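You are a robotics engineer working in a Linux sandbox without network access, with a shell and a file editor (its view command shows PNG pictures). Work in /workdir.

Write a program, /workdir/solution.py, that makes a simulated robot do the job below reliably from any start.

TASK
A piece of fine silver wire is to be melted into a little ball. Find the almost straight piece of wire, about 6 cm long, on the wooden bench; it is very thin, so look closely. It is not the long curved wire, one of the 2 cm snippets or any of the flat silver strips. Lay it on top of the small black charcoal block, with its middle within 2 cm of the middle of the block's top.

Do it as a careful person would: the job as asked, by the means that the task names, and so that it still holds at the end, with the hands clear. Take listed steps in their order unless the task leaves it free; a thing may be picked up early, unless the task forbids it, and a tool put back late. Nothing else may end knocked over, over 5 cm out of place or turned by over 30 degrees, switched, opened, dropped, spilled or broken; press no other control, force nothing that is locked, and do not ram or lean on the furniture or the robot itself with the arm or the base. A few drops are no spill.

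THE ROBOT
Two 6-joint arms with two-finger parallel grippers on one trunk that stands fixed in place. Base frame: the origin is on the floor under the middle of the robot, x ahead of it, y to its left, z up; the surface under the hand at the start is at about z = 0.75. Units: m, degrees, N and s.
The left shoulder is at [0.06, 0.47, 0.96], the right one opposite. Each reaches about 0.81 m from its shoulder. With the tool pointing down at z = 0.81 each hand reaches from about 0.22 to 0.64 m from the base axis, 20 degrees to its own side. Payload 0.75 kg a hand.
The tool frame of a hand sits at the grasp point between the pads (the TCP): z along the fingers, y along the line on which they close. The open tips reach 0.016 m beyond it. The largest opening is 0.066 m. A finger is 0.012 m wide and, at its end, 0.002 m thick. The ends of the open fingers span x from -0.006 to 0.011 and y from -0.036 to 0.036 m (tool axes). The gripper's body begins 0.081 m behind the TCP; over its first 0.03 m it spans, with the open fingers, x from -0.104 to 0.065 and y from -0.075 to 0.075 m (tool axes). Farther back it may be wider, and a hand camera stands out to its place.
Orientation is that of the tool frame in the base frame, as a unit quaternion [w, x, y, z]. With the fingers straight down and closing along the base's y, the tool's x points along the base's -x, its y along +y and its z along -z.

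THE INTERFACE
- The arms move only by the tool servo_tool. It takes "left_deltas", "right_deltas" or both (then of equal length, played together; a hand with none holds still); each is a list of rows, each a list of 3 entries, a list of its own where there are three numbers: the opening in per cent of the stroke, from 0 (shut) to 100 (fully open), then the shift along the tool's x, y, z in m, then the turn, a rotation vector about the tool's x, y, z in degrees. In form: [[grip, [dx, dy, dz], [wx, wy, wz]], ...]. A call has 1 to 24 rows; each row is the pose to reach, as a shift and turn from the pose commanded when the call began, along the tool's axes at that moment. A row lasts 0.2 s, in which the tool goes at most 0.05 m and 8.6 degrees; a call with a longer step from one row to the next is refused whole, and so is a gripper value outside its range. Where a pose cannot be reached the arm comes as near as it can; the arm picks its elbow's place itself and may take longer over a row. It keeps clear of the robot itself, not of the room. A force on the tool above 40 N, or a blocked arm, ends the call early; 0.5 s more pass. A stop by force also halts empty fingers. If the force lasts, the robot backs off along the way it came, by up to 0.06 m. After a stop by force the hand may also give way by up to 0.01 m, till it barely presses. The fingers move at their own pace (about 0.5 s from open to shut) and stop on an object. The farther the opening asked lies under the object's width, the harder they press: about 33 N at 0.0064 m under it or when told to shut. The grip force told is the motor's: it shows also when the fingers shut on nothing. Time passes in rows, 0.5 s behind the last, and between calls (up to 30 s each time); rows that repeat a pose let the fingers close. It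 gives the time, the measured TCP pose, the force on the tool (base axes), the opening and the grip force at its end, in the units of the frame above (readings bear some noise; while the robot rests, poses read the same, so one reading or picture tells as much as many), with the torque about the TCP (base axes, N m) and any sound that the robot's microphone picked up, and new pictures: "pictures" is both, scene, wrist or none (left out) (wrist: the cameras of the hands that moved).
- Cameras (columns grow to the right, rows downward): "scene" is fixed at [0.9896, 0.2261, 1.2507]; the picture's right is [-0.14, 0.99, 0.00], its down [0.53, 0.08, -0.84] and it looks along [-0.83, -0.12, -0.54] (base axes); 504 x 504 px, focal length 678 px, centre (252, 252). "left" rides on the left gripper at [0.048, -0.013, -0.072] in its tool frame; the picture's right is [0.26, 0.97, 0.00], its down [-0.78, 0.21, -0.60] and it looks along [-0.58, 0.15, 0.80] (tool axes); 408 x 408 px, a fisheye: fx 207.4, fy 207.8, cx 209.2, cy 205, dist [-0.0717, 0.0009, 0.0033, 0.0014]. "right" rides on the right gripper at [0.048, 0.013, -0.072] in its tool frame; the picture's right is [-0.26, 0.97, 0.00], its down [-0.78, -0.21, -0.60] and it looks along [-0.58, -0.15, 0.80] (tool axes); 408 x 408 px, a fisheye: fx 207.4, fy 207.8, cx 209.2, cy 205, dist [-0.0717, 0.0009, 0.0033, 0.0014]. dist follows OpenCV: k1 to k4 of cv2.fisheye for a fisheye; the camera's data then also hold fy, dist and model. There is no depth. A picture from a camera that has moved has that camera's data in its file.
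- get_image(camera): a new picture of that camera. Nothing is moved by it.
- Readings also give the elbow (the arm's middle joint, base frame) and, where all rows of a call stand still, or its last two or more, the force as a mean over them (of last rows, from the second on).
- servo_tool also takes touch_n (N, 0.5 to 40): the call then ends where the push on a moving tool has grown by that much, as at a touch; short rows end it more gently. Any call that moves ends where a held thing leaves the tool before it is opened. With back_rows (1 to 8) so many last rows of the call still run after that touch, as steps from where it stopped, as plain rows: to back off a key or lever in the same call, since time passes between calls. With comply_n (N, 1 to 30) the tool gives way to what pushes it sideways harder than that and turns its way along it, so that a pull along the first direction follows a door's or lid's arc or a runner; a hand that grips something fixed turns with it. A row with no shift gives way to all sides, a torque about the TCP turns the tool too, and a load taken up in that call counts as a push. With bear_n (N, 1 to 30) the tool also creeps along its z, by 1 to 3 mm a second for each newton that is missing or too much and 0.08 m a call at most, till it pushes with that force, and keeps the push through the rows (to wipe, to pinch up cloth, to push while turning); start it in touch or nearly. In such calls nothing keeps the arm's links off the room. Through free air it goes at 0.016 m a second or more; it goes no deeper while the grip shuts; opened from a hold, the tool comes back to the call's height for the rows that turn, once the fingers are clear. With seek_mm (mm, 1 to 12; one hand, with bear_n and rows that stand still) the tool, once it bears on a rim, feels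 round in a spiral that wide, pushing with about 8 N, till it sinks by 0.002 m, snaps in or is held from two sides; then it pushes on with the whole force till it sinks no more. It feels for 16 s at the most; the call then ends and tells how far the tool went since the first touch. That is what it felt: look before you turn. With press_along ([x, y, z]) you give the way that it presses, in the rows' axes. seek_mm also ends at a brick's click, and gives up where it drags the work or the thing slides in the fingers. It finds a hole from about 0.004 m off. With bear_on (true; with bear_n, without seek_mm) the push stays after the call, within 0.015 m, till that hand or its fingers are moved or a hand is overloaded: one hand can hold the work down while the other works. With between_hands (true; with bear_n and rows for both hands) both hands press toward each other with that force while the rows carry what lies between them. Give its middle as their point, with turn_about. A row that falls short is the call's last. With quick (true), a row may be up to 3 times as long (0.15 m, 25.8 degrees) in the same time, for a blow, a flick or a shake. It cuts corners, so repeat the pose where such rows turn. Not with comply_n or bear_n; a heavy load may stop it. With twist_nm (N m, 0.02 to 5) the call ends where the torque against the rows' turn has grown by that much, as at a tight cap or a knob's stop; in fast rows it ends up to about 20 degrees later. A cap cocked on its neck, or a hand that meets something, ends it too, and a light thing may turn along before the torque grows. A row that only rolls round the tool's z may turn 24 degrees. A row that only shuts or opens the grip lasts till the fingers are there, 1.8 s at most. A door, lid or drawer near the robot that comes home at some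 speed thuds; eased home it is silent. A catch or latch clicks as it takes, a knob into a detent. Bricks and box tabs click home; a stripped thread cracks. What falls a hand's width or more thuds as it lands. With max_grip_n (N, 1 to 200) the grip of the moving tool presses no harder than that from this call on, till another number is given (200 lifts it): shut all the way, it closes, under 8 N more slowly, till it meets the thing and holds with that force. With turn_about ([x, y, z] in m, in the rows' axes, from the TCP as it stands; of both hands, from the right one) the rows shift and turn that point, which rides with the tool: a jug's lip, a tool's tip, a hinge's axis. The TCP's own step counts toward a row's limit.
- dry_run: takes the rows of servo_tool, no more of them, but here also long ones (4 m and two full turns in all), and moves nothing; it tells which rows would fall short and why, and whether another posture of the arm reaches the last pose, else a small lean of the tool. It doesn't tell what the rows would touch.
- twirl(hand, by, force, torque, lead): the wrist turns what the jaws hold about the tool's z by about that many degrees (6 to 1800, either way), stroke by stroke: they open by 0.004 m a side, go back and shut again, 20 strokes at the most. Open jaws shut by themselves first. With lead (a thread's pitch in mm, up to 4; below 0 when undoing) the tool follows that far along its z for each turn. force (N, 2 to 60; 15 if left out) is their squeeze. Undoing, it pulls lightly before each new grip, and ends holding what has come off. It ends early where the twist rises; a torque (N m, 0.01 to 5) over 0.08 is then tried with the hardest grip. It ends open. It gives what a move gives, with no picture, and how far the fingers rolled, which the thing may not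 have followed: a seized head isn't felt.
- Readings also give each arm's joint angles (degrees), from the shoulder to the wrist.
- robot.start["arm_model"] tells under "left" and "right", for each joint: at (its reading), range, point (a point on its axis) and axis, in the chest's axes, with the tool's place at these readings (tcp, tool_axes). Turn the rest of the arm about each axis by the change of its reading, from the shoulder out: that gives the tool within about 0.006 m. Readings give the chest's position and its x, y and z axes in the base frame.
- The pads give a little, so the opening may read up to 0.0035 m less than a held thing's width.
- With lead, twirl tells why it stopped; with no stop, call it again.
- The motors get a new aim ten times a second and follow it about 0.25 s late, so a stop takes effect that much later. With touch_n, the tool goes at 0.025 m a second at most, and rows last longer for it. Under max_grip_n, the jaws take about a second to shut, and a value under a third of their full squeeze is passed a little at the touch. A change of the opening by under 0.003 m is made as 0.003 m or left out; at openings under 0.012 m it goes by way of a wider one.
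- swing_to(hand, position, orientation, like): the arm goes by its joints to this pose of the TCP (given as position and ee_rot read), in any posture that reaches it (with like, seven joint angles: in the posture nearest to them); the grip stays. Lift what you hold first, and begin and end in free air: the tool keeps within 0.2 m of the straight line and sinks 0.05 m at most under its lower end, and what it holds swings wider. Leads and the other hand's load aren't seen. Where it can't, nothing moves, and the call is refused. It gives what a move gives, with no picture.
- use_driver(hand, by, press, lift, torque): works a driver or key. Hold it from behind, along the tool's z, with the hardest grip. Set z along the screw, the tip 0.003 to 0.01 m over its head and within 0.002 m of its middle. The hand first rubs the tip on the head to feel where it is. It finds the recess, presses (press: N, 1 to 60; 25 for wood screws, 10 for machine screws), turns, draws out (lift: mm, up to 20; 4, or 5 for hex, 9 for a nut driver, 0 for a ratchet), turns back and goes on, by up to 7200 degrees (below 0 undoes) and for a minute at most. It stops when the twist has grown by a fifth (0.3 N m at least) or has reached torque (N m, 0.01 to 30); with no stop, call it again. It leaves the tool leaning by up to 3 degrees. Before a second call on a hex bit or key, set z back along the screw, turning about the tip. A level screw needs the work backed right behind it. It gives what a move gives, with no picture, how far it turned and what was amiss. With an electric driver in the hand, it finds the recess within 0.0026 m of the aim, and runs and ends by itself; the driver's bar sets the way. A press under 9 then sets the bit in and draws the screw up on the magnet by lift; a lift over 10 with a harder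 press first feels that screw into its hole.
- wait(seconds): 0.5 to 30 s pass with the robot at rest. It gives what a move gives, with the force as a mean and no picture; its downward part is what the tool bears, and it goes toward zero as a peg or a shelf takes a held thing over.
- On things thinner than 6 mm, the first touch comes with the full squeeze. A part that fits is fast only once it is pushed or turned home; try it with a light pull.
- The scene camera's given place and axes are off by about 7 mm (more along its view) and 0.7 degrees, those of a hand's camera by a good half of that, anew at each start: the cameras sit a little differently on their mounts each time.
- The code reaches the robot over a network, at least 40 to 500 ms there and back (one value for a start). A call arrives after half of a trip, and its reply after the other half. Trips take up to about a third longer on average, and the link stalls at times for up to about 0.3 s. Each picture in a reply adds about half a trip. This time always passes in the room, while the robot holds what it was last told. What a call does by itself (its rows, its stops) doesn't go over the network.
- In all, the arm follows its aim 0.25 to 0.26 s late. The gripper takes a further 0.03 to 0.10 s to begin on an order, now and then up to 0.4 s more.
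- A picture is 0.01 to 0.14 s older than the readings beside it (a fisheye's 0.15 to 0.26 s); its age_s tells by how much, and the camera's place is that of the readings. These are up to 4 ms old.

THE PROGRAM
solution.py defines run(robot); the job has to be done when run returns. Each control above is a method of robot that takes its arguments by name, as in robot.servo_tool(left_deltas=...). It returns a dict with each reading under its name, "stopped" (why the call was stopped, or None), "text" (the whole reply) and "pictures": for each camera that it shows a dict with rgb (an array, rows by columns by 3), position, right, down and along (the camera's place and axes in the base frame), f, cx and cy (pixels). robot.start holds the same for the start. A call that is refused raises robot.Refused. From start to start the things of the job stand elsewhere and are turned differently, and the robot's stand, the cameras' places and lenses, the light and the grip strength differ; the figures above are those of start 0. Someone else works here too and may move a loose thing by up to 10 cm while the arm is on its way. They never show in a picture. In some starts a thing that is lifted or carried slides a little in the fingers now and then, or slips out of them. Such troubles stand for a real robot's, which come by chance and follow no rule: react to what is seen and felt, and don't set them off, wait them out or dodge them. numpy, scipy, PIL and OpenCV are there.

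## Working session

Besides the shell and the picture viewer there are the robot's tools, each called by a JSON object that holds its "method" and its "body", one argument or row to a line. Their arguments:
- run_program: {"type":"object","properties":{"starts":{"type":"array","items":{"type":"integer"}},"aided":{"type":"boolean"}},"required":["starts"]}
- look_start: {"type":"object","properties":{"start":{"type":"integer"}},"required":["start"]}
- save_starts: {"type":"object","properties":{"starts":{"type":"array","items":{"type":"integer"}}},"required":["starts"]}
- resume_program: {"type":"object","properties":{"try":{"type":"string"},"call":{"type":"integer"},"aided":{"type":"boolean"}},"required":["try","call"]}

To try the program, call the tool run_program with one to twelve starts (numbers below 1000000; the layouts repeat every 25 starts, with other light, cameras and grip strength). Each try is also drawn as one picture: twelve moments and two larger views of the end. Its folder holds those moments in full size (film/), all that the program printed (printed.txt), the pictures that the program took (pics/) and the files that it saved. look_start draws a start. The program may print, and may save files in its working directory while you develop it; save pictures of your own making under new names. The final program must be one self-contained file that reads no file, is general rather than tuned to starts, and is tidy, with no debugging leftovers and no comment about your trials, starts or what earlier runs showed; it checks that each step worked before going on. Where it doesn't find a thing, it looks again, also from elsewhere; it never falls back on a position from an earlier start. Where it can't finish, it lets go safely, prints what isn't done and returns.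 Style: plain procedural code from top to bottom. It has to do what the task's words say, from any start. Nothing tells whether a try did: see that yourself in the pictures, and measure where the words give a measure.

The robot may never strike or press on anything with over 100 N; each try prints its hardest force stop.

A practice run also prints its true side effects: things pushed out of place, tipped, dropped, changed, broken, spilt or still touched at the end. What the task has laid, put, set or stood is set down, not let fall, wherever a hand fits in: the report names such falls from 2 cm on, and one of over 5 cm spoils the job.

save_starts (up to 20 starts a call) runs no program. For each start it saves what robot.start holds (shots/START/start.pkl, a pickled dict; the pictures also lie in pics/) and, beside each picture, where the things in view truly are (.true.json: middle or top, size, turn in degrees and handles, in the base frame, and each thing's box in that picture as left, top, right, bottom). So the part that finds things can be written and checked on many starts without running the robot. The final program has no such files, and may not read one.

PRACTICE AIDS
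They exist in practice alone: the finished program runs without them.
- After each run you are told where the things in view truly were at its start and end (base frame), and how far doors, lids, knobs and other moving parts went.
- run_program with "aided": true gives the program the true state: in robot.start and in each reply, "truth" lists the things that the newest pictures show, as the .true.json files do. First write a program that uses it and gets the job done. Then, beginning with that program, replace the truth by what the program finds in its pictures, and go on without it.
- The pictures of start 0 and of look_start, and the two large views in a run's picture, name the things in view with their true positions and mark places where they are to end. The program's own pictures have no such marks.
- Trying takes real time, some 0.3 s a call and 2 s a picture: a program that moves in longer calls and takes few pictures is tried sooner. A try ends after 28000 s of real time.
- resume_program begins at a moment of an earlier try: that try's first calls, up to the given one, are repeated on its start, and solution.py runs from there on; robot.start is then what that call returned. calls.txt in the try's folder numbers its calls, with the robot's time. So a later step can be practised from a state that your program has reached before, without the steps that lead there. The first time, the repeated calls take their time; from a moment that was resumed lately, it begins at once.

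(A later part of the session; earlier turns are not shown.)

{"method": "run_program", "body": {
  "starts": [300,303,304,306,309,313,317,318,322,323],
  "aided": true
}}

```text
start 300: the program ran to its end; ended at 903 s after 439 calls; force stops 0; side effects: none; picture: runs/072_start300/film.png
truly, at the start (base frame, m): short silver wire middle [0.541, 0.145, 0.75], turned -90.0 degrees; charcoal block middle [0.501, 0.057, 0.76], turned 32.0 degrees; first silver bezel strip bend middle [0.336, 0.186, 0.75], turned to 0.0 degrees (shut 0.0, open 80.0); second silver bezel strip bend middle [0.345, 0.17, 0.75], turned to 0.0 degrees (shut 0.0, open 80.0); silver bezel strip middle [0.328, 0.204, 0.751], turned -90.0 degrees; third silver bezel strip bend middle [0.352, 0.154, 0.751], turned to 0.0 degrees (shut 0.0, open 80.0); fourth silver bezel strip bend middle [0.358, 0.141, 0.752], turned to 0.0 degrees (shut 0.0, open 80.0); long silver offcut middle [0.38, 0.231, 0.75], turned -90.0 degrees; soldering pick middle [0.434, 0.177, 0.754], turned 43.0 degrees; short silver offcut middle [0.394, 0.228, 0.75], turned -90.0 degrees; brass tweezers middle [0.44, 0.221, 0.755], turned 46.0 degrees; brass tweezers arm middle [0.439, 0.227, 0.755], turned to -0.0 degrees (shut 0.0, open 4.0); torch igniter button middle [0.585, -0.075, 0.897], slid to -0.0 (shut 0.0, open 0.005); silver star plate middle [0.464, 0.143, 0.75], turned -90.0 degrees; thin silver offcut middle [0.447, 0.086, 0.75], turned -90.0 degrees; silver star plate middle [0.47, 0.115, 0.75], turned -90.0 degrees
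truly, at the end (base frame, m): short silver wire middle [0.521, -0.006, 0.77], turned 176.0 degrees; charcoal block middle [0.52, -0.001, 0.76], turned 32.0 degrees; torch igniter button middle [0.585, -0.075, 0.897], slid to -0.0 (shut 0.0, open 0.005); torch gas knob middle [0.585, -0.1, 0.875], turned to 0.0 degrees (shut 0.0, open 120.0); thin silver offcut middle [0.447, 0.086, 0.75], turned -90.0 degrees; butane blowtorch middle [0.585, -0.059, 0.821], turned -90.0 degrees; red stone middle [0.475, 0.114, 0.752], turned -60.0 degrees; silver star plate middle [0.47, 0.115, 0.75], turned -90.0 degrees; purple stone middle [0.466, 0.142, 0.752], turned -90.0 degrees; silver star plate middle [0.464, 0.143, 0.75], turned -90.0 degrees; soldering pick middle [0.434, 0.177, 0.754], turned 43.0 degrees; pink stone middle [0.489, 0.175, 0.752], turned -90.0 degrees; silver star plate middle [0.487, 0.176, 0.75], turned -90.0 degrees; fourth silver bezel strip bend middle [0.358, 0.141, 0.752], turned to 0.0 degrees (shut 0.0, open 80.0); third silver bezel strip bend middle [0.352, 0.154, 0.751], turned to 0.0 degrees (shut 0.0, open 80.0); brass tweezers middle [0.44, 0.221, 0.755], turned 46.0 degrees
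truly, parts that move: first silver bezel strip bend turns from 0 (shut) to 80 (open) degrees: 0 at the start, 0 to 0 on the way, 0 at the end; second silver bezel strip bend turns from 0 (shut) to 80 (open) degrees: 0 at the start, 0 to 0 on the way, 0 at the end; third silver bezel strip bend turns from 0 (shut) to 80 (open) degrees: 0 at the start, 0 to 0 on the way, 0 at the end; fourth silver bezel strip bend turns from 0 (shut) to 80 (open) degrees: 0 at the start, 0 to 0 on the way, 0 at the end; brass tweezers arm turns from 0 (shut) to 4 (open) degrees: -0 at the start, -0 to -0 on the way, -0 at the end; torch igniter button slides from 0 (shut) to 5 (open) mm: -0 at the start, -0 to -0 on the way, -0 at the end; third hand jaw turns from 0 (shut) to 10 (open) degrees: -0 at the start, -0 to -0 on the way, -0 at the end; torch gas knob turns from 0 (shut) to 120 (open) degrees: 0 at the start, 0 to 0 on the way, 0 at the end
Done: the wire lies on the charcoal block.

start 303: the program ran to its end; ended at 292 s after 167 calls; force stops 0; side effects: none; picture: runs/072_start303/film.png
truly, at the start (base frame, m): short silver wire middle [0.345, -0.005, 0.75], turned -90.0 degrees; charcoal block middle [0.613, 0.098, 0.76], turned 180.0 degrees; brass tweezers arm middle [0.439, 0.227, 0.755], turned to -0.0 degrees (shut 0.0, open 4.0); brass tweezers middle [0.44, 0.221, 0.755], turned 46.0 degrees; third hand arm middle [0.59, 0.301, 0.818], turned to 0.0 degrees (shut -25.0, open 50.0); third hand jaw middle [0.58, 0.339, 0.826], turned to -0.0 degrees (shut 0.0, open 10.0); third hand swivel middle [0.61, 0.271, 0.818], turned to 0.0 degrees (shut -80.0, open 80.0); short silver offcut middle [0.394, 0.228, 0.75], turned -90.0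 degrees; silver star plate middle [0.486, 0.176, 0.75], turned -90.0 degrees; soldering pick middle [0.434, 0.177, 0.754], turned 43.0 degrees; long silver offcut middle [0.38, 0.231, 0.75], turned -90.0 degrees; silver star plate middle [0.464, 0.144, 0.75], turned -90.0 degrees; torch igniter button middle [0.585, -0.075, 0.897], slid to -0.0 (shut 0.0, open 0.005); torch gas knob middle [0.585, -0.1, 0.875], turned to 0.0 degrees (shut 0.0, open 120.0); silver star plate middle [0.47, 0.115, 0.75], turned -90.0 degrees; first silver bezel strip bend middle [0.336, 0.186, 0.75], turned to 0.0 degrees (shut 0.0, open 80.0)
truly, at the end (base frame, m): short silver wire middle [0.618, 0.089, 0.769], turned -143.0 degrees; charcoal block middle [0.613, 0.098, 0.76], turned 179.0 degrees; lilac case lid middle [0.728, 0.096, 0.822], turned to -0.0 degrees (shut 0.0, open 105.0); torch igniter button middle [0.585, -0.075, 0.897], slid to -0.0 (shut 0.0, open 0.005); third hand swivel middle [0.61, 0.271, 0.818], turned to 0.0 degrees (shut -80.0, open 80.0); lilac case middle [0.729, 0.096, 0.784], turned -90.0 degrees; steel heat shield middle [0.711, 0.245, 0.785], turned -90.0 degrees; third hand arm middle [0.59, 0.301, 0.818], turned to 0.0 degrees (shut -25.0, open 50.0); torch gas knob middle [0.585, -0.1, 0.875], turned to 0.0 degrees (shut 0.0, open 120.0); butane blowtorch middle [0.585, -0.059, 0.821], turned -90.0 degrees; third hand stand middle [0.61, 0.272, 0.781], turned -90.0 degrees; silver star plate middle [0.486, 0.176, 0.75], turned -90.0 degrees; silver star plate middle [0.47, 0.115, 0.75], turned -90.0 degrees; third hand jaw middle [0.58, 0.339, 0.826], turned to -0.0 degrees (shut 0.0, open 10.0); silver star plate middle [0.464, 0.144, 0.75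], turned -90.0 degrees; thin silver offcut middle [0.447, 0.086, 0.75], turned -90.0 degrees
truly, parts that move: brass tweezers arm turns from 0 (shut) to 4 (open) degrees: -0 at the start, -0 to -0 on the way, -0 at the end; third hand arm turns from -25 (shut) to 50 (open) degrees: 0 at the start, 0 to 0 on the way, 0 at the end; third hand jaw turns from 0 (shut) to 10 (open) degrees: -0 at the start, -0 to -0 on the way, -0 at the end; third hand swivel turns from -80 (shut) to 80 (open) degrees: 0 at the start, 0 to 0 on the way, 0 at the end; torch igniter button slides from 0 (shut) to 5 (open) mm: -0 at the start, -0 to -0 on the way, -0 at the end; torch gas knob turns from 0 (shut) to 120 (open) degrees: 0 at the start, 0 to 0 on the way, 0 at the end; first silver bezel strip bend turns from 0 (shut) to 80 (open) degrees: 0 at the start, 0 to 0 on the way, 0 at the end; second silver bezel strip bend turns from 0 (shut) to 80 (open) degrees: 0 at the start, 0 to 0 on the way, 0 at the end
Done: the wire lies on the charcoal block.

start 304: the program ran to its end; ended at 302 s after 181 calls; force stops 0; side effects: none; picture: runs/072_start304/film.png
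truly, at the start (base frame, m): charcoal block middle [0.593, 0.199, 0.76], turned -160.0 degrees; soldering pick middle [0.434, 0.227, 0.754], turned 43.0 degrees; brass tweezers middle [0.44, 0.271, 0.755], turned 46.0 degrees; fourth silver bezel strip bend middle [0.358, 0.191, 0.752], turned to 0.0 degrees (shut 0.0, open 80.0); third silver bezel strip bend middle [0.352, 0.204, 0.751], turned to 0.0 degrees (shut 0.0, open 80.0); second silver bezel strip bend middle [0.345, 0.22, 0.75], turned to 0.0 degrees (shut 0.0, open 80.0); short silver offcut middle [0.394, 0.278, 0.75], turned -90.0 degrees; first silver bezel strip bend middle [0.336, 0.236, 0.75], turned to 0.0 degrees (shut 0.0, open 80.0); long silver offcut middle [0.38, 0.281, 0.75], turned -90.0 degrees; brass tweezers arm middle [0.439, 0.277, 0.755], turned to -0.0 degrees (shut 0.0, open 4.0); silver bezel strip middle [0.328, 0.254, 0.751], turned -90.0 degrees; silver star plate middle [0.464, 0.194, 0.75], turned -90.0 degrees; silver star plate middle [0.486, 0.226, 0.75], turned -90.0 degrees; silver star plate middle [0.47, 0.165, 0.75], turned -90.0 degrees; third hand arm middle [0.59, 0.351, 0.818], turned to 0.0 degrees (shut -25.0, open 50.0); third hand swivel middle [0.61, 0.321, 0.818], turned to 0.0 degrees (shut -80.0, open 80.0)
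truly, at the end (base frame, m): short silver wire middle [0.599, 0.199, 0.77], turned -143.0 degrees; charcoal block middle [0.593, 0.199, 0.76], turned -160.0 degrees; lilac case lid middle [0.728, 0.147, 0.822], turned to -0.0 degrees (shut 0.0, open 105.0); third hand swivel middle [0.61, 0.321, 0.818], turned to 0.0 degrees (shut -80.0, open 80.0); third hand arm middle [0.59, 0.351, 0.818], turned to 0.0 degrees (shut -25.0, open 50.0); steel heat shield middle [0.711, 0.295, 0.785], turned -90.0 degrees; lilac case middle [0.728, 0.147, 0.784], turned -90.0 degrees; third hand stand middle [0.61, 0.322, 0.781], turned -90.0 degrees; third hand jaw middle [0.58, 0.389, 0.826], turned to -0.0 degrees (shut 0.0, open 10.0); torch igniter button middle [0.585, -0.025, 0.897], slid to -0.0 (shut 0.0, open 0.005); torch gas knob middle [0.585, -0.05, 0.875], turned to 0.0 degrees (shut 0.0, open 120.0); butane blowtorch middle [0.585, -0.009, 0.821], turned -90.0 degrees; brass tweezers arm middle [0.439, 0.277, 0.755], turned to -0.0 degrees (shut 0.0, open 4.0); brass tweezers middle [0.44, 0.271, 0.755], turned 46.0 degrees; soldering pick middle [0.434, 0.227, 0.754], turned 43.0 degrees; quench bowl middle [0.695, 0.425, 0.773], turned -90.0 degrees
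truly, parts that move: fourth silver bezel strip bend turns from 0 (shut) to 80 (open) degrees: 0 at the start, 0 to 0 on the way, 0 at the end; third silver bezel strip bend turns from 0 (shut) to 80 (open) degrees: 0 at the start, 0 to 0 on the way, 0 at the end; second silver bezel strip bend turns from 0 (shut) to 80 (open) degrees: 0 at the start, 0 to 0 on the way, 0 at the end; first silver bezel strip bend turns from 0 (shut) to 80 (open) degrees: 0 at the start, 0 to 0 on the way, 0 at the end; brass tweezers arm turns from 0 (shut) to 4 (open) degrees: -0 at the start, -0 to -0 on the way, -0 at the end; third hand arm turns from -25 (shut) to 50 (open) degrees: 0 at the start, 0 to 0 on the way, 0 at the end; third hand swivel turns from -80 (shut) to 80 (open) degrees: 0 at the start, 0 to 0 on the way, 0 at the end; third hand jaw turns from 0 (shut) to 10 (open) degrees: -0 at the start, -0 to -0 on the way, -0 at the end
Done: the wire lies on the charcoal block.

start 306: the program ran to its end; ended at 460 s after 250 calls; force stops 0; side effects: none; picture: runs/072_start306/film.png
truly, at the start (base frame, m): short silver wire middle [0.437, 0.131, 0.75], turned -90.0 degrees; charcoal block middle [0.522, 0.137, 0.76], turned 95.0 degrees; third hand jaw middle [0.58, 0.339, 0.826], turned to -0.0 degrees (shut 0.0, open 10.0); third long silver wire bend middle [0.394, 0.0, 0.75], turned to -0.0 degrees (shut 0.0, open 80.0); third hand arm middle [0.59, 0.301, 0.818], turned to 0.0 degrees (shut -25.0, open 50.0); soldering block middle [0.408, 0.456, 0.786], turned -69.0 degrees; second long silver wire bend middle [0.415, 0.029, 0.75], turned to -0.0 degrees (shut 0.0, open 80.0); soldering board middle [0.451, 0.465, 0.771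], turned -90.0 degrees; third hand swivel middle [0.61, 0.271, 0.818], turned to 0.0 degrees (shut -80.0, open 80.0); wire rack middle [0.443, 0.477, 0.757], turned -90.0 degrees; long silver wire middle [0.403, 0.096, 0.75], turned -90.0 degrees; fourth silver bezel strip bend middle [0.358, 0.141, 0.752], turned to 0.0 degrees (shut 0.0, open 80.0); brass tweezers arm middle [0.439, 0.227, 0.755], turned to -0.0 degrees (shut 0.0, open 4.0); third silver bezel strip bend middle [0.352, 0.154, 0.751], turned to 0.0 degrees (shut 0.0, open 80.0); thin silver offcut middle [0.447, 0.086, 0.75], turned -90.0 degrees; brass tweezers middle [0.44, 0.221, 0.755], turned 46.0 degrees
truly, at the end (base frame, m): short silver wire middle [0.52, 0.135, 0.77], turned -58.0 degrees; charcoal block middle [0.522, 0.137, 0.76], turned 95.0 degrees; torch igniter button middle [0.585, -0.075, 0.897], slid to -0.0 (shut 0.0, open 0.005); red stone middle [0.475, 0.114, 0.752], turned -60.0 degrees; silver star plate middle [0.47, 0.115, 0.75], turned -90.0 degrees; opal stone middle [0.468, 0.137, 0.751], turned -90.0 degrees; purple stone middle [0.466, 0.143, 0.752], turned -90.0 degrees; opal stone middle [0.468, 0.148, 0.751], turned -90.0 degrees; silver star plate middle [0.464, 0.144, 0.75], turned -90.0 degrees; white stone middle [0.49, 0.169, 0.751], turned -90.0 degrees; pink stone middle [0.489, 0.175, 0.752], turned -90.0 degrees; thin silver offcut middle [0.447, 0.086, 0.75], turned -90.0 degrees; torch gas knob middle [0.585, -0.1, 0.875], turned to 0.0 degrees (shut 0.0, open 120.0); silver star plate middle [0.486, 0.176, 0.75], turned -90.0 degrees; white stone middle [0.49, 0.181, 0.751], turned -90.0 degrees; butane blowtorch middle [0.585, -0.059, 0.821],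 turned -90.0 degrees
truly, parts that move: third hand jaw turns from 0 (shut) to 10 (open) degrees: -0 at the start, -0 to -0 on the way, -0 at the end; third long silver wire bend turns from 0 (shut) to 80 (open) degrees: -0 at the start, -0 to -0 on the way, -0 at the end; third hand arm turns from -25 (shut) to 50 (open) degrees: 0 at the start, 0 to 0 on the way, 0 at the end; second long silver wire bend turns from 0 (shut) to 80 (open) degrees: -0 at the start, -0 to -0 on the way, -0 at the end; third hand swivel turns from -80 (shut) to 80 (open) degrees: 0 at the start, 0 to 0 on the way, 0 at the end; fourth silver bezel strip bend turns from 0 (shut) to 80 (open) degrees: 0 at the start, 0 to 0 on the way, 0 at the end; brass tweezers arm turns from 0 (shut) to 4 (open) degrees: -0 at the start, -0 to -0 on the way, -0 at the end; third silver bezel strip bend turns from 0 (shut) to 80 (open) degrees: 0 at the start, 0 to 0 on the way, 0 at the end
Done: the wire lies on the charcoal block.

start 309: the program ran to its end; ended at 754 s after 443 calls; force stops 1, the hardest at 40 N; side effects: none; picture: runs/072_start309/film.png
truly, at the start (base frame, m): short silver wire middle [0.52, 0.035, 0.75], turned -90.0 degrees; charcoal block middle [0.595, 0.082, 0.76], turned -176.0 degrees; soldering pick middle [0.434, 0.227, 0.754], turned 43.0 degrees; brass tweezers middle [0.44, 0.271, 0.755], turned 46.0 degrees; brass tweezers arm middle [0.439, 0.277, 0.755], turned to -0.0 degrees (shut 0.0, open 4.0); silver star plate middle [0.464, 0.193, 0.75], turned -90.0 degrees; silver star plate middle [0.487, 0.226, 0.75], turned -90.0 degrees; short silver offcut middle [0.394, 0.278, 0.75], turned -90.0 degrees; silver star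 plate middle [0.47, 0.165, 0.75], turned -90.0 degrees; long silver offcut middle [0.38, 0.281, 0.75], turned -90.0 degrees; fourth silver bezel strip bend middle [0.358, 0.191, 0.752], turned to 0.0 degrees (shut 0.0, open 80.0); third silver bezel strip bend middle [0.352, 0.204, 0.751], turned to 0.0 degrees (shut 0.0, open 80.0); second silver bezel strip bend middle [0.345, 0.22, 0.75], turned to 0.0 degrees (shut 0.0, open 80.0); thin silver offcut middle [0.447, 0.136, 0.75], turned -90.0 degrees; first silver bezel strip bend middle [0.336, 0.236, 0.75], turned to 0.0 degrees (shut 0.0, open 80.0); silver bezel strip middle [0.328, 0.254, 0.751], turned -90.0 degrees
truly, at the end (base frame, m): short silver wire middle [0.601, 0.076, 0.77], turned -13.0 degrees; charcoal block middle [0.595, 0.082, 0.76], turned -176.0 degrees; torch igniter button middle [0.585, -0.025, 0.897], slid to -0.0 (shut 0.0, open 0.005); lilac case lid middle [0.728, 0.146, 0.822], turned to -0.0 degrees (shut 0.0, open 105.0); torch gas knob middle [0.585, -0.05, 0.875], turned to 0.0 degrees (shut 0.0, open 120.0); butane blowtorch middle [0.585, -0.009, 0.821], turned -90.0 degrees; lilac case middle [0.729, 0.146, 0.784], turned -90.0 degrees; third hand swivel middle [0.61, 0.321, 0.818], turned to 0.0 degrees (shut -80.0, open 80.0); steel heat shield middle [0.712, 0.295, 0.785], turned -90.0 degrees; silver star plate middle [0.47, 0.165, 0.75], turned -90.0 degrees; thin silver offcut middle [0.447, 0.136, 0.75], turned -90.0 degrees; silver star plate middle [0.464, 0.193, 0.75], turned -90.0 degrees; silver star plate middle [0.487, 0.226, 0.75], turned -90.0 degrees; third hand arm middle [0.59, 0.351, 0.818], turned to 0.0 degrees (shut -25.0, open 50.0); third hand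 stand middle [0.611, 0.322, 0.781], turned -90.0 degrees; wide silver ring middle [0.56, -0.13, 0.76], turned -90.0 degrees
truly, parts that move: brass tweezers arm turns from 0 (shut) to 4 (open) degrees: -0 at the start, -0 to -0 on the way, -0 at the end; fourth silver bezel strip bend turns from 0 (shut) to 80 (open) degrees: 0 at the start, 0 to 0 on the way, 0 at the end; third silver bezel strip bend turns from 0 (shut) to 80 (open) degrees: 0 at the start, 0 to 0 on the way, 0 at the end; second silver bezel strip bend turns from 0 (shut) to 80 (open) degrees: 0 at the start, 0 to 0 on the way, 0 at the end; first silver bezel strip bend turns from 0 (shut) to 80 (open) degrees: 0 at the start, 0 to 0 on the way, 0 at the end; third hand jaw turns from 0 (shut) to 10 (open) degrees: -0 at the start, -0 to -0 on the way, -0 at the end; torch igniter button slides from 0 (shut) to 5 (open) mm: -0 at the start, -0 to -0 on the way, -0 at the end; torch gas knob turns from 0 (shut) to 120 (open) degrees: 0 at the start, 0 to 0 on the way, 0 at the end
Done: the wire lies on the charcoal block.

start 313: the program ran to its end; ended at 306 s after 165 calls; force stops 0; side effects: none; picture: runs/072_start313/film.png
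truly, at the start (base frame, m): short silver wire middle [0.422, 0.091, 0.75], turned -90.0 degrees; charcoal block middle [0.629, 0.174, 0.76], turned -11.0 degrees; soldering block middle [0.458, 0.506, 0.786], turned -69.0 degrees; long silver offcut middle [0.43, 0.281, 0.75], turned -90.0 degrees; soldering board middle [0.501, 0.515, 0.771], turned -90.0 degrees; short silver offcut middle [0.444, 0.278, 0.75], turned -90.0 degrees; third hand jaw middle [0.63, 0.389, 0.826], turned to -0.0 degrees (shut 0.0, open 10.0); brass tweezers arm middle [0.489, 0.277, 0.755], turned to -0.0 degrees (shut 0.0, open 4.0); brass tweezers middle [0.49, 0.271, 0.755], turned 46.0 degrees; wire rack middle [0.493, 0.527, 0.757], turned -90.0 degrees; third hand arm middle [0.64, 0.351, 0.818], turned to 0.0 degrees (shut -25.0, open 50.0); silver bezel strip middle [0.378, 0.254, 0.751], turned -90.0 degrees; first silver bezel strip bend middle [0.386, 0.236, 0.75], turned to 0.0 degrees (shut 0.0, open 80.0); soldering pick middle [0.484, 0.227, 0.754], turned 43.0 degrees; second silver bezel strip bend middle [0.395, 0.22, 0.75], turned to 0.0 degrees (shut 0.0, open 80.0); third hand swivel middle [0.66, 0.321, 0.818], turned to 0.0 degrees (shut -80.0, open 80.0)
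truly, at the end (base frame, m): short silver wire middle [0.635, 0.168, 0.77], turned 169.0 degrees; charcoal block middle [0.629, 0.174, 0.76], turned -11.0 degrees; lilac case lid middle [0.778, 0.147, 0.822], turned to -0.0 degrees (shut 0.0, open 105.0); third hand swivel middle [0.66, 0.321, 0.818], turned to 0.0 degrees (shut -80.0, open 80.0); torch igniter button middle [0.635, -0.025, 0.897], slid to -0.0 (shut 0.0, open 0.005); third hand arm middle [0.64, 0.351, 0.818], turned to 0.0 degrees (shut -25.0, open 50.0); white stone middle [0.54, 0.219, 0.751], turned -90.0 degrees; pink stone middle [0.539, 0.225, 0.752], turned -90.0 degrees; white stone middle [0.54, 0.231, 0.751], turned -90.0 degrees; silver star plate middle [0.536, 0.226, 0.75], turned -90.0 degrees; lilac case middle [0.778, 0.147, 0.784], turned -90.0 degrees; silver star plate middle [0.52, 0.165, 0.75], turned -90.0 degrees; torch gas knob middle [0.635, -0.05, 0.875], turned to 0.0 degrees (shut 0.0, open 120.0); silver star plate middle [0.514, 0.194, 0.75], turned -90.0 degrees; butane blowtorch middle [0.635, -0.009, 0.821], turned -90.0 degrees; third hand stand middle [0.66, 0.322, 0.781], turned -90.0 degrees
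truly, parts that move: third hand jaw turns from 0 (shut) to 10 (open) degrees: -0 at the start, -0 to -0 on the way, -0 at the end; brass tweezers arm turns from 0 (shut) to 4 (open) degrees: -0 at the start, -0 to -0 on the way, -0 at the end; third hand arm turns from -25 (shut) to 50 (open) degrees: 0 at the start, 0 to 0 on the way, 0 at the end; first silver bezel strip bend turns from 0 (shut) to 80 (open) degrees: 0 at the start, 0 to 0 on the way, 0 at the end; second silver bezel strip bend turns from 0 (shut) to 80 (open) degrees: 0 at the start, 0 to 0 on the way, 0 at the end; third hand swivel turns from -80 (shut) to 80 (open) degrees: 0 at the start, 0 to 0 on the way, 0 at the end; third long silver wire bend turns from 0 (shut) to 80 (open) degrees: -0 at the start, -0 to -0 on the way, -0 at the end; torch igniter button slides from 0 (shut) to 5 (open) mm: -0 at the start, -0 to -0 on the way, -0 at the end
Done: the wire lies on the charcoal block.

start 317: the program ran to its end; ended at 327 s after 191 calls; force stops 0; side effects: none; picture: runs/072_start317/film.png
truly, at the start (base frame, m): charcoal block middle [0.614, 0.194, 0.76], turned 53.0 degrees; third hand jaw middle [0.58, 0.389, 0.826], turned to -0.0 degrees (shut 0.0, open 10.0); third hand arm middle [0.59, 0.351, 0.818], turned to 0.0 degrees (shut -25.0, open 50.0); brass tweezers arm middle [0.439, 0.277, 0.755], turned to -0.0 degrees (shut 0.0, open 4.0); short silver offcut middle [0.394, 0.278, 0.75], turned -90.0 degrees; long silver offcut middle [0.38, 0.281, 0.75], turned -90.0 degrees; brass tweezers middle [0.44, 0.271, 0.755], turned 46.0 degrees; soldering block middle [0.409, 0.506, 0.786], turned -69.0 degrees; silver bezel strip middle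 [0.328, 0.254, 0.751], turned -90.0 degrees; soldering pick middle [0.434, 0.227, 0.754], turned 43.0 degrees; first silver bezel strip bend middle [0.336, 0.236, 0.75], turned to 0.0 degrees (shut 0.0, open 80.0); second silver bezel strip bend middle [0.345, 0.22, 0.75], turned to 0.0 degrees (shut 0.0, open 80.0); third silver bezel strip bend middle [0.352, 0.204, 0.751], turned to 0.0 degrees (shut 0.0, open 80.0); silver star plate middle [0.487, 0.226, 0.75], turned -90.0 degrees; torch igniter button middle [0.585, -0.025, 0.897], slid to -0.0 (shut 0.0, open 0.005); fourth silver bezel strip bend middle [0.358, 0.191, 0.752], turned to 0.0 degrees (shut 0.0, open 80.0)
truly, at the end (base frame, m): short silver wire middle [0.623, 0.197, 0.77], turned -129.0 degrees; charcoal block middle [0.614, 0.194, 0.76], turned 53.0 degrees; third hand swivel middle [0.61, 0.321, 0.818], turned to 0.0 degrees (shut -80.0, open 80.0); third hand arm middle [0.59, 0.351, 0.818], turned to 0.0 degrees (shut -25.0, open 50.0); lilac case lid middle [0.728, 0.146, 0.822], turned to -0.0 degrees (shut 0.0, open 105.0); steel heat shield middle [0.712, 0.295, 0.785], turned -90.0 degrees; third hand stand middle [0.611, 0.322, 0.781], turned -90.0 degrees; lilac case middle [0.729, 0.146, 0.784], turned -90.0 degrees; white stone middle [0.49, 0.23, 0.751], turned -90.0 degrees; pink stone middle [0.489, 0.225, 0.752], turned -90.0 degrees; white stone middle [0.49, 0.219, 0.751], turned -90.0 degrees; silver star plate middle [0.487, 0.226, 0.75], turned -90.0 degrees; silver star plate middle [0.464, 0.193, 0.75], turned -90.0 degrees; torch igniter button middle [0.585, -0.025, 0.897], slid to -0.0 (shut 0.0, open 0.005); silver star plate middle [0.47, 0.165, 0.75], turned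 -90.0 degrees; brass tweezers arm middle [0.439, 0.277, 0.755], turned to -0.0 degrees (shut 0.0, open 4.0)
truly, parts that move: third hand jaw turns from 0 (shut) to 10 (open) degrees: -0 at the start, -0 to -0 on the way, -0 at the end; third hand arm turns from -25 (shut) to 50 (open) degrees: 0 at the start, 0 to 0 on the way, 0 at the end; brass tweezers arm turns from 0 (shut) to 4 (open) degrees: -0 at the start, -0 to -0 on the way, -0 at the end; first silver bezel strip bend turns from 0 (shut) to 80 (open) degrees: 0 at the start, 0 to 0 on the way, 0 at the end; second silver bezel strip bend turns from 0 (shut) to 80 (open) degrees: 0 at the start, 0 to 0 on the way, 0 at the end; third silver bezel strip bend turns from 0 (shut) to 80 (open) degrees: 0 at the start, 0 to 0 on the way, 0 at the end; torch igniter button slides from 0 (shut) to 5 (open) mm: -0 at the start, -0 to -0 on the way, -0 at the end; fourth silver bezel strip bend turns from 0 (shut) to 80 (open) degrees: 0 at the start, 0 to 0 on the way, 0 at the end
Done: the wire lies on the charcoal block.

start 318: the program ran to its end; ended at 291 s after 183 calls; force stops 0; side effects: none; picture: runs/072_start318/film.png
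truly, at the start (base frame, m): charcoal block middle [0.62, 0.153, 0.76], turned -93.0 degrees; brass tweezers middle [0.44, 0.321, 0.755], turned 46.0 degrees; soldering pick middle [0.434, 0.277, 0.754], turned 43.0 degrees; long silver offcut middle [0.38, 0.331, 0.75], turned -90.0 degrees; brass tweezers arm middle [0.439, 0.327, 0.755], turned to -0.0 degrees (shut 0.0, open 4.0); second silver bezel strip bend middle [0.345, 0.27, 0.75], turned to 0.0 degrees (shut 0.0, open 80.0); first silver bezel strip bend middle [0.336, 0.286, 0.75], turned to 0.0 degrees (shut 0.0, open 80.0); third silver bezel strip bend middle [0.352, 0.254, 0.751], turned to 0.0 degrees (shut 0.0, open 80.0); silver bezel strip middle [0.328, 0.304, 0.751], turned -90.0 degrees; silver star plate middle [0.464, 0.243, 0.75], turned -90.0 degrees; silver star plate middle [0.487, 0.276, 0.75], turned -90.0 degrees; silver star plate middle [0.47, 0.215, 0.75], turned -90.0 degrees; steel bench block middle [0.35, -0.2, 0.76], turned -86.0 degrees; third hand arm middle [0.59, 0.401, 0.818], turned to 0.0 degrees (shut -25.0, open 50.0); third hand jaw middle [0.58, 0.439, 0.826], turned to -0.0 degrees (shut 0.0, open 10.0); third hand swivel middle [0.61, 0.371, 0.818], turned to 0.0 degrees (shut -80.0, open 80.0)
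truly, at the end (base frame, m): short silver wire middle [0.63, 0.15, 0.77], turned 101.0 degrees; charcoal block middle [0.62, 0.153, 0.76], turned -93.0 degrees; torch igniter button middle [0.585, 0.025, 0.897], slid to -0.0 (shut 0.0, open 0.005); torch gas knob middle [0.585, 0.0, 0.875], turned to 0.0 degrees (shut 0.0, open 120.0); butane blowtorch middle [0.585, 0.041, 0.821], turned -90.0 degrees; lilac case lid middle [0.728, 0.196, 0.822], turned to -0.0 degrees (shut 0.0, open 105.0); lilac case middle [0.729, 0.196, 0.784], turned -90.0 degrees; silver star plate middle [0.47, 0.215, 0.75], turned -90.0 degrees; silver star plate middle [0.464, 0.243, 0.75], turned -90.0 degrees; wide silver ring middle [0.56, -0.08, 0.76], turned -90.0 degrees; silver star plate middle [0.487, 0.276, 0.75], turned -90.0 degrees; third hand swivel middle [0.61, 0.371, 0.818], turned to 0.0 degrees (shut -80.0, open 80.0); steel heat shield middle [0.712, 0.345, 0.785], turned -90.0 degrees; narrow silver ring middle [0.515, -0.08, 0.756], turned -90.0 degrees; butane can middle [0.77, -0.1, 0.833], turned -90.0 degrees; soldering pick middle [0.434, 0.277, 0.754], turned 43.0 degrees
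truly, parts that move: brass tweezers arm turns from 0 (shut) to 4 (open) degrees: -0 at the start, -0 to -0 on the way, -0 at the end; second silver bezel strip bend turns from 0 (shut) to 80 (open) degrees: 0 at the start, 0 to 0 on the way, 0 at the end; first silver bezel strip bend turns from 0 (shut) to 80 (open) degrees: 0 at the start, 0 to 0 on the way, 0 at the end; third silver bezel strip bend turns from 0 (shut) to 80 (open) degrees: 0 at the start, 0 to 0 on the way, 0 at the end; third hand arm turns from -25 (shut) to 50 (open) degrees: 0 at the start, 0 to 0 on the way, 0 at the end; third hand jaw turns from 0 (shut) to 10 (open) degrees: -0 at the start, -0 to -0 on the way, -0 at the end; third hand swivel turns from -80 (shut) to 80 (open) degrees: 0 at the start, 0 to 0 on the way, 0 at the end; torch igniter button slides from 0 (shut) to 5 (open) mm: -0 at the start, -0 to -0 on the way, -0 at the end
Done: the wire lies on the charcoal block.

start 322: the program ran to its end; ended at 946 s after 544 calls; force stops 6, the hardest at 40 N; side effects: none; picture: runs/072_start322/film.png
truly, at the start (base frame, m): short silver wire middle [0.514, 0.208, 0.75], turned -90.0 degrees; charcoal block middle [0.458, 0.131, 0.76], turned -42.0 degrees; long silver offcut middle [0.38, 0.331, 0.75], turned -90.0 degrees; short silver offcut middle [0.394, 0.328, 0.75], turned -90.0 degrees; silver bezel strip middle [0.328, 0.304, 0.751], turned -90.0 degrees; steel bench block middle [0.35, -0.2, 0.76], turned -86.0 degrees; brass tweezers arm middle [0.439, 0.327, 0.755], turned to -0.0 degrees (shut 0.0, open 4.0); brass tweezers middle [0.44, 0.321, 0.755], turned 46.0 degrees; first silver bezel strip bend middle [0.336,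 0.286, 0.75], turned to 0.0 degrees (shut 0.0, open 80.0); second silver bezel strip bend middle [0.345, 0.27, 0.75], turned to 0.0 degrees (shut 0.0, open 80.0); soldering pick middle [0.434, 0.277, 0.754], turned 43.0 degrees; third silver bezel strip bend middle [0.352, 0.254, 0.751], turned to 0.0 degrees (shut 0.0, open 80.0); soldering block middle [0.409, 0.556, 0.786], turned -69.0 degrees; thin silver offcut middle [0.447, 0.186, 0.75], turned -90.0 degrees; fourth silver bezel strip bend middle [0.358, 0.241, 0.752], turned to 0.0 degrees (shut 0.0, open 80.0); third hand jaw middle [0.58, 0.439, 0.826], turned to -0.0 degrees (shut 0.0, open 10.0)
truly, at the end (base frame, m): short silver wire middle [0.459, 0.128, 0.77], turned -18.0 degrees; charcoal block middle [0.458, 0.131, 0.76], turned -42.0 degrees; torch igniter button middle [0.585, 0.025, 0.897], slid to -0.0 (shut 0.0, open 0.005); torch gas knob middle [0.585, 0.0, 0.875], turned to 0.0 degrees (shut 0.0, open 120.0); butane blowtorch middle [0.585, 0.041, 0.821], turned -90.0 degrees; second long silver wire bend middle [0.415, 0.129, 0.75], turned to -0.0 degrees (shut 0.0, open 80.0); first long silver wire bend middle [0.418, 0.164, 0.75], turned to -0.0 degrees (shut 0.0, open 80.0); thin silver offcut middle [0.447, 0.186, 0.75], turned -90.0 degrees; third long silver wire bend middle [0.394, 0.1, 0.75], turned to -0.0 degrees (shut 0.0, open 80.0); red stone middle [0.475, 0.214, 0.752], turned -60.0 degrees; silver star plate middle [0.47, 0.215, 0.75], turned -90.0 degrees; long silver wire middle [0.403, 0.196, 0.75], turned -90.0 degrees; purple stone middle [0.466, 0.242, 0.752], turned -90.0 degrees; silver star plate middle [0.464, 0.243, 0.75], turned -90.0 degrees; soldering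 pick middle [0.434, 0.277, 0.754], turned 43.0 degrees; pink stone middle [0.489, 0.275, 0.752], turned -90.0 degrees
truly, parts that move: brass tweezers arm turns from 0 (shut) to 4 (open) degrees: -0 at the start, -0 to -0 on the way, -0 at the end; first silver bezel strip bend turns from 0 (shut) to 80 (open) degrees: 0 at the start, 0 to 0 on the way, 0 at the end; second silver bezel strip bend turns from 0 (shut) to 80 (open) degrees: 0 at the start, 0 to 0 on the way, 0 at the end; third silver bezel strip bend turns from 0 (shut) to 80 (open) degrees: 0 at the start, 0 to 0 on the way, 0 at the end; fourth silver bezel strip bend turns from 0 (shut) to 80 (open) degrees: 0 at the start, 0 to 0 on the way, 0 at the end; third hand jaw turns from 0 (shut) to 10 (open) degrees: -0 at the start, -0 to -0 on the way, -0 at the end; third hand arm turns from -25 (shut) to 50 (open) degrees: 0 at the start, 0 to 0 on the way, 0 at the end; torch igniter button slides from 0 (shut) to 5 (open) mm: -0 at the start, -0 to -0 on the way, -0 at the end
Done: the wire lies on the charcoal block.

start 323: the program ran to its end; ended at 263 s after 148 calls; force stops 0; side effects: none; picture: runs/072_start323/film.png
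truly, at the start (base frame, m): short silver wire middle [0.381, 0.089, 0.75], turned -90.0 degrees; charcoal block middle [0.593, 0.112, 0.76], turned -93.0 degrees; brass tweezers arm middle [0.489, 0.277, 0.755], turned to -0.0 degrees (shut 0.0, open 4.0); brass tweezers middle [0.49, 0.271, 0.755], turned 46.0 degrees; short silver offcut middle [0.444, 0.278, 0.75], turned -90.0 degrees; long silver offcut middle [0.43, 0.281, 0.75], turned -90.0 degrees; soldering pick middle [0.484, 0.227, 0.754], turned 43.0 degrees; silver bezel strip middle [0.378, 0.254, 0.751], turned -90.0 degrees; first silver bezel strip bend middle [0.386, 0.236, 0.75], turned to 0.0 degrees (shut 0.0, open 80.0); second silver bezel strip bend middle [0.395, 0.22, 0.75], turned to 0.0 degrees (shut 0.0, open 80.0); third hand jaw middle [0.63, 0.389, 0.826], turned to -0.0 degrees (shut 0.0, open 10.0); third hand arm middle [0.64, 0.351, 0.818], turned to 0.0 degrees (shut -25.0, open 50.0); third silver bezel strip bend middle [0.402, 0.204, 0.751], turned to 0.0 degrees (shut 0.0, open 80.0); silver star plate middle [0.536, 0.226, 0.75], turned -90.0 degrees; fourth silver bezel strip bend middle [0.408, 0.191, 0.752], turned to 0.0 degrees (shut 0.0, open 80.0); silver star plate middle [0.514, 0.194, 0.75], turned -90.0 degrees
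truly, at the end (base frame, m): short silver wire middle [0.595, 0.11, 0.77], turned 68.0 degrees; charcoal block middle [0.593, 0.112, 0.76], turned -93.0 degrees; torch igniter button middle [0.635, -0.025, 0.897], slid to -0.0 (shut 0.0, open 0.005); torch gas knob middle [0.635, -0.05, 0.875], turned to 0.0 degrees (shut 0.0, open 120.0); butane blowtorch middle [0.635, -0.009, 0.821], turned -90.0 degrees; red stone middle [0.525, 0.164, 0.752], turned -60.0 degrees; white stone middle [0.52, 0.163, 0.751], turned -90.0 degrees; silver star plate middle [0.52, 0.165, 0.75], turned -90.0 degrees; thin silver offcut middle [0.497, 0.136, 0.75], turned -90.0 degrees; blue stone middle [0.518, 0.165, 0.751], turned -90.0 degrees; lilac case lid middle [0.778, 0.147, 0.822], turned to -0.0 degrees (shut 0.0, open 105.0); second long silver wire bend middle [0.465, 0.079, 0.75], turned to -0.0 degrees (shut 0.0, open 80.0); first long silver wire bend middle [0.467, 0.114, 0.75], turned to -0.0 degrees (shut 0.0, open 80.0); silver star plate middle [0.514, 0.194, 0.75], turned -90.0 degrees; third long silver wire bend middle [0.444, 0.05, 0.75], turned to -0.0 degrees (shut 0.0, open 80.0); silver star plate middle [0.536, 0.226, 0.75], turned -90.0 degrees
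truly, parts that move: brass tweezers arm turns from 0 (shut) to 4 (open) degrees: -0 at the start, -0 to -0 on the way, -0 at the end; first silver bezel strip bend turns from 0 (shut) to 80 (open) degrees: 0 at the start, 0 to 0 on the way, 0 at the end; second silver bezel strip bend turns from 0 (shut) to 80 (open) degrees: 0 at the start, 0 to 0 on the way, 0 at the end; third hand jaw turns from 0 (shut) to 10 (open) degrees: -0 at the start, -0 to -0 on the way, -0 at the end; third hand arm turns from -25 (shut) to 50 (open) degrees: 0 at the start, 0 to 0 on the way, 0 at the end; third silver bezel strip bend turns from 0 (shut) to 80 (open) degrees: 0 at the start, 0 to 0 on the way, 0 at the end; fourth silver bezel strip bend turns from 0 (shut) to 80 (open) degrees: 0 at the start, 0 to 0 on the way, 0 at the end; torch igniter button slides from 0 (shut) to 5 (open) mm: -0 at the start, -0 to -0 on the way, -0 at the end
Done: the wire lies on the charcoal block.
```

```bash
cd /workdir; for r in 303 304 309 313 317 318; do echo "== $r"; grep '^survey' runs/072_start$r/notes.txt | cut -c1-60;  grep -B4 -A20 '^pinch' runs/072_start$r/notes.txt | grep -v 'block free' | tail -n 14 | cut -c1-150; done
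```

```text
== 303
survey 8 block [616, 92, 750] 0 0.37 torch 24 [[589, -79]] [
pinch 0.0 0.1 ([258, 20, 750], -21.0, 0)
pinch 0.0002 0.0 ([258, 20, 751], -21.0, 3)
pinch 0.0009 0.1 ([258, 20, 750], -23.0, 0)
pinch 0.0 16.1 ([259, 21, 751], -18.0, 14)
gripped [-2, 1, -9] overhang 21
  in hand 0.69 change [0, 0, 0] 4 at [317, 17, 791] ([318, 23, 792], -19.0, 14)
lay strain 1.4
  in hand 0.48 change [-1, -3, -5] -4 at [616, 95, 793] ([616, 93, 794], -153.0, 9)
  block seen 0.84 [-1, 1, 0]
tool 54 34 block [616, 92, 750] [613, 98, 760]
down [1, 0, 1] ([616, 91, 788], -153.0, 8)
loose 0.0039 ([618, 89, 769], -143.0, 74)
laid 0.49 [-1, -13, 0] ([618, 89, 769], -143.0, 74) [613, 98, 760]
  block seen 0.85 [1, -1, 0]
== 304
survey 8 block [596, 195, 750] 20 0.63 torch 18 [[588, -26]]
stroke grip 0 tool -89 lean 0 r 0.509 w 0.509 q 46 land True [1, 0, 1] to [262, 17] 0 strain 0.0 sag [-1, -1]
  look [266, 20] 0 1 score 0.72 miss [1, 1] -1 truth ([265, 24, 750], -23.0, 0)
pinch 0.0 6.4 ([265, 28, 752], -15.0, 14)
gripped [1, -2, -10] overhang 15
  in hand 0.76 change [0, -4, 0] 6 at [326, 23, 795] ([326, 27, 796], -16.0, 12)
lay strain 0.5
  in hand 0.73 change [-1, 1, -5] 0 at [588, 199, 791] ([590, 200, 788], 174.0, 20)
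  block seen 0.89 [0, 1, 0]
tool 10 19 block [596, 195, 750] [593, 199, 760]
down [0, 0, 0] ([598, 197, 781], 174.0, 19)
loose 0.0039 ([599, 199, 770], -143.0, 180)
laid 0.78 [5, -2, 0] ([599, 199, 770], -143.0, 180) [593, 199, 760]
  block seen 0.88 [0, 0, 0]
== 309
survey 8 block [602, 82, 750] 0 0.62 torch 21 [[593, -24]] [
stroke grip 0 tool -89 lean 1 r 0.550 w 0.548 q 53 land True [1, -1, 1] to [260, -31] -180 strain 0.2 sag [-1, -1]
  look [269, -34] -180 -1 score 0.61 miss [-2, 5] 0 truth ([261, -35, 749], -172.0, 111)
pinch 0.0 23.1 ([262, -29, 756], -149.0, 163)
gripped [-1, 0, -12] overhang 16
  in hand 0.64 change [0, -5, 0] 8 at [329, -29, 798] ([322, -29, 803], -148.0, 164)
lay strain 1.8
  in hand 0.69 change [-1, -1, -3] -2 at [575, 63, 796] ([573, 62, 798], 42.0, 161)
  block seen 0.85 [0, 0, 0]
tool 20 40 block [602, 82, 750] [595, 82, 760]
down [1, 0, 0] ([600, 79, 789], 43.0, 159)
loose 0.004 ([601, 76, 770], -13.0, 0)
laid 0.67 [4, -7, 0] ([601, 76, 770], -13.0, 0) [595, 82, 760]
  block seen 0.92 [0, 1, 0]
== 313
survey 8 block [625, 174, 750] -15 0.24 torch 24 [[634, -25]
pinch 0.0 0.0 ([308, 187, 749], -10.0, 43)
pinch 0.0 8.3 ([309, 185, 750], -7.0, 62)
gripped [-2, 1, -13] overhang 19
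  in hand 0.66 change [0, -3, 0] 4 at [367, 187, 794] ([366, 189, 798], -17.0, 9)
lay strain 1.2
  in hand 0.57 change [-2, -2, -6] -6 at [630, 179, 800] ([636, 177, 800], 178.0, 6)
  block seen 0.80 [0, 1, 0]
tool 22 32 block [625, 174, 750] [629, 174, 760]
down [1, 0, 1] ([633, 172, 788], 178.0, 8)
loose 0.004 ([635, 168, 770], 169.0, 0)
laid 0.27 [-5, -2, 0] ([635, 168, 770], 169.0, 0) [629, 174, 760]
  block seen 0.85 [0, 0, 0]
laid 0.36 [5, -6, 0] ([635, 168, 770], 169.0, 0) [629, 174, 760]
  block seen 0.82 [0, -1, 0]
== 317
survey 8 block [620, 192, 750] 55 0.53 torch 18 [[592, -28]]
stroke grip 0 tool -103 lean 1 r 0.505 w 0.504 q 44 land True [1, -1, 1] to [265, 31] -13 strain 0.0 sag [-1, -1]
  look [269, 32] -14 -1 score 0.89 miss [5, -2] 0 truth ([262, 34, 750], 10.0, 180)
pinch 0.0 17.9 ([263, 31, 753], 2.0, 161)
gripped [-1, -2, -12] overhang 16
  in hand 0.72 change [0, 3, 0] -2 at [327, 17, 793] ([322, 19, 796], 3.0, 161)
lay strain 1.1
  in hand 0.59 change [-1, -2, -5] -4 at [612, 186, 804] ([609, 189, 797], -77.0, 158)
  block seen 0.81 [1, 1, 0]
tool 86 35 block [620, 192, 750] [614, 194, 760]
down [1, 0, 0] ([618, 197, 781], -78.0, 160)
loose 0.0038 ([624, 196, 770], -129.0, 0)
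laid 0.67 [5, 3, 0] ([623, 197, 770], -129.0, 0) [614, 194, 760]
  block seen 0.83 [-1, 0, 0]
== 318
survey 8 block [623, 160, 750] -90 0.63 torch 15 [[590, 33]]
stroke grip 0 tool -88 lean 1 r 0.471 w 0.469 q 39 land True [1, -1, 2] to [258, 73] 2 strain 0.0 sag [-1, 0]
  look [259, 74] -2 1 score 0.77 miss [-1, 0] -3 truth ([262, 73, 750], -25.0, 0)
pinch 0.0 0.0 ([262, 73, 750], -24.0, 0)
pinch 0.0 5.5 ([262, 74, 750], -22.0, 0)
gripped [0, 1, -15] overhang 18
  in hand 0.62 change [0, -2, 0] 4 at [320, 74, 798] ([323, 73, 796], -20.0, 6)
lay strain 3.0
  in hand 0.44 change [-1, -2, -6] 12 at [613, 167, 797] ([616, 160, 790], 50.0, 31)
  block seen 0.89 [0, 0, 0]
tool -121 42 block [623, 160, 750] [620, 153, 760]
down [0, 0, -1] ([626, 152, 779], 49.0, 29)
loose 0.0041 ([630, 150, 770], 101.0, 180)
laid 0.40 [6, -2, 0] ([630, 150, 770], 101.0, 180) [620, 153, 760]
  block seen 0.92 [0, 0, 0]
```

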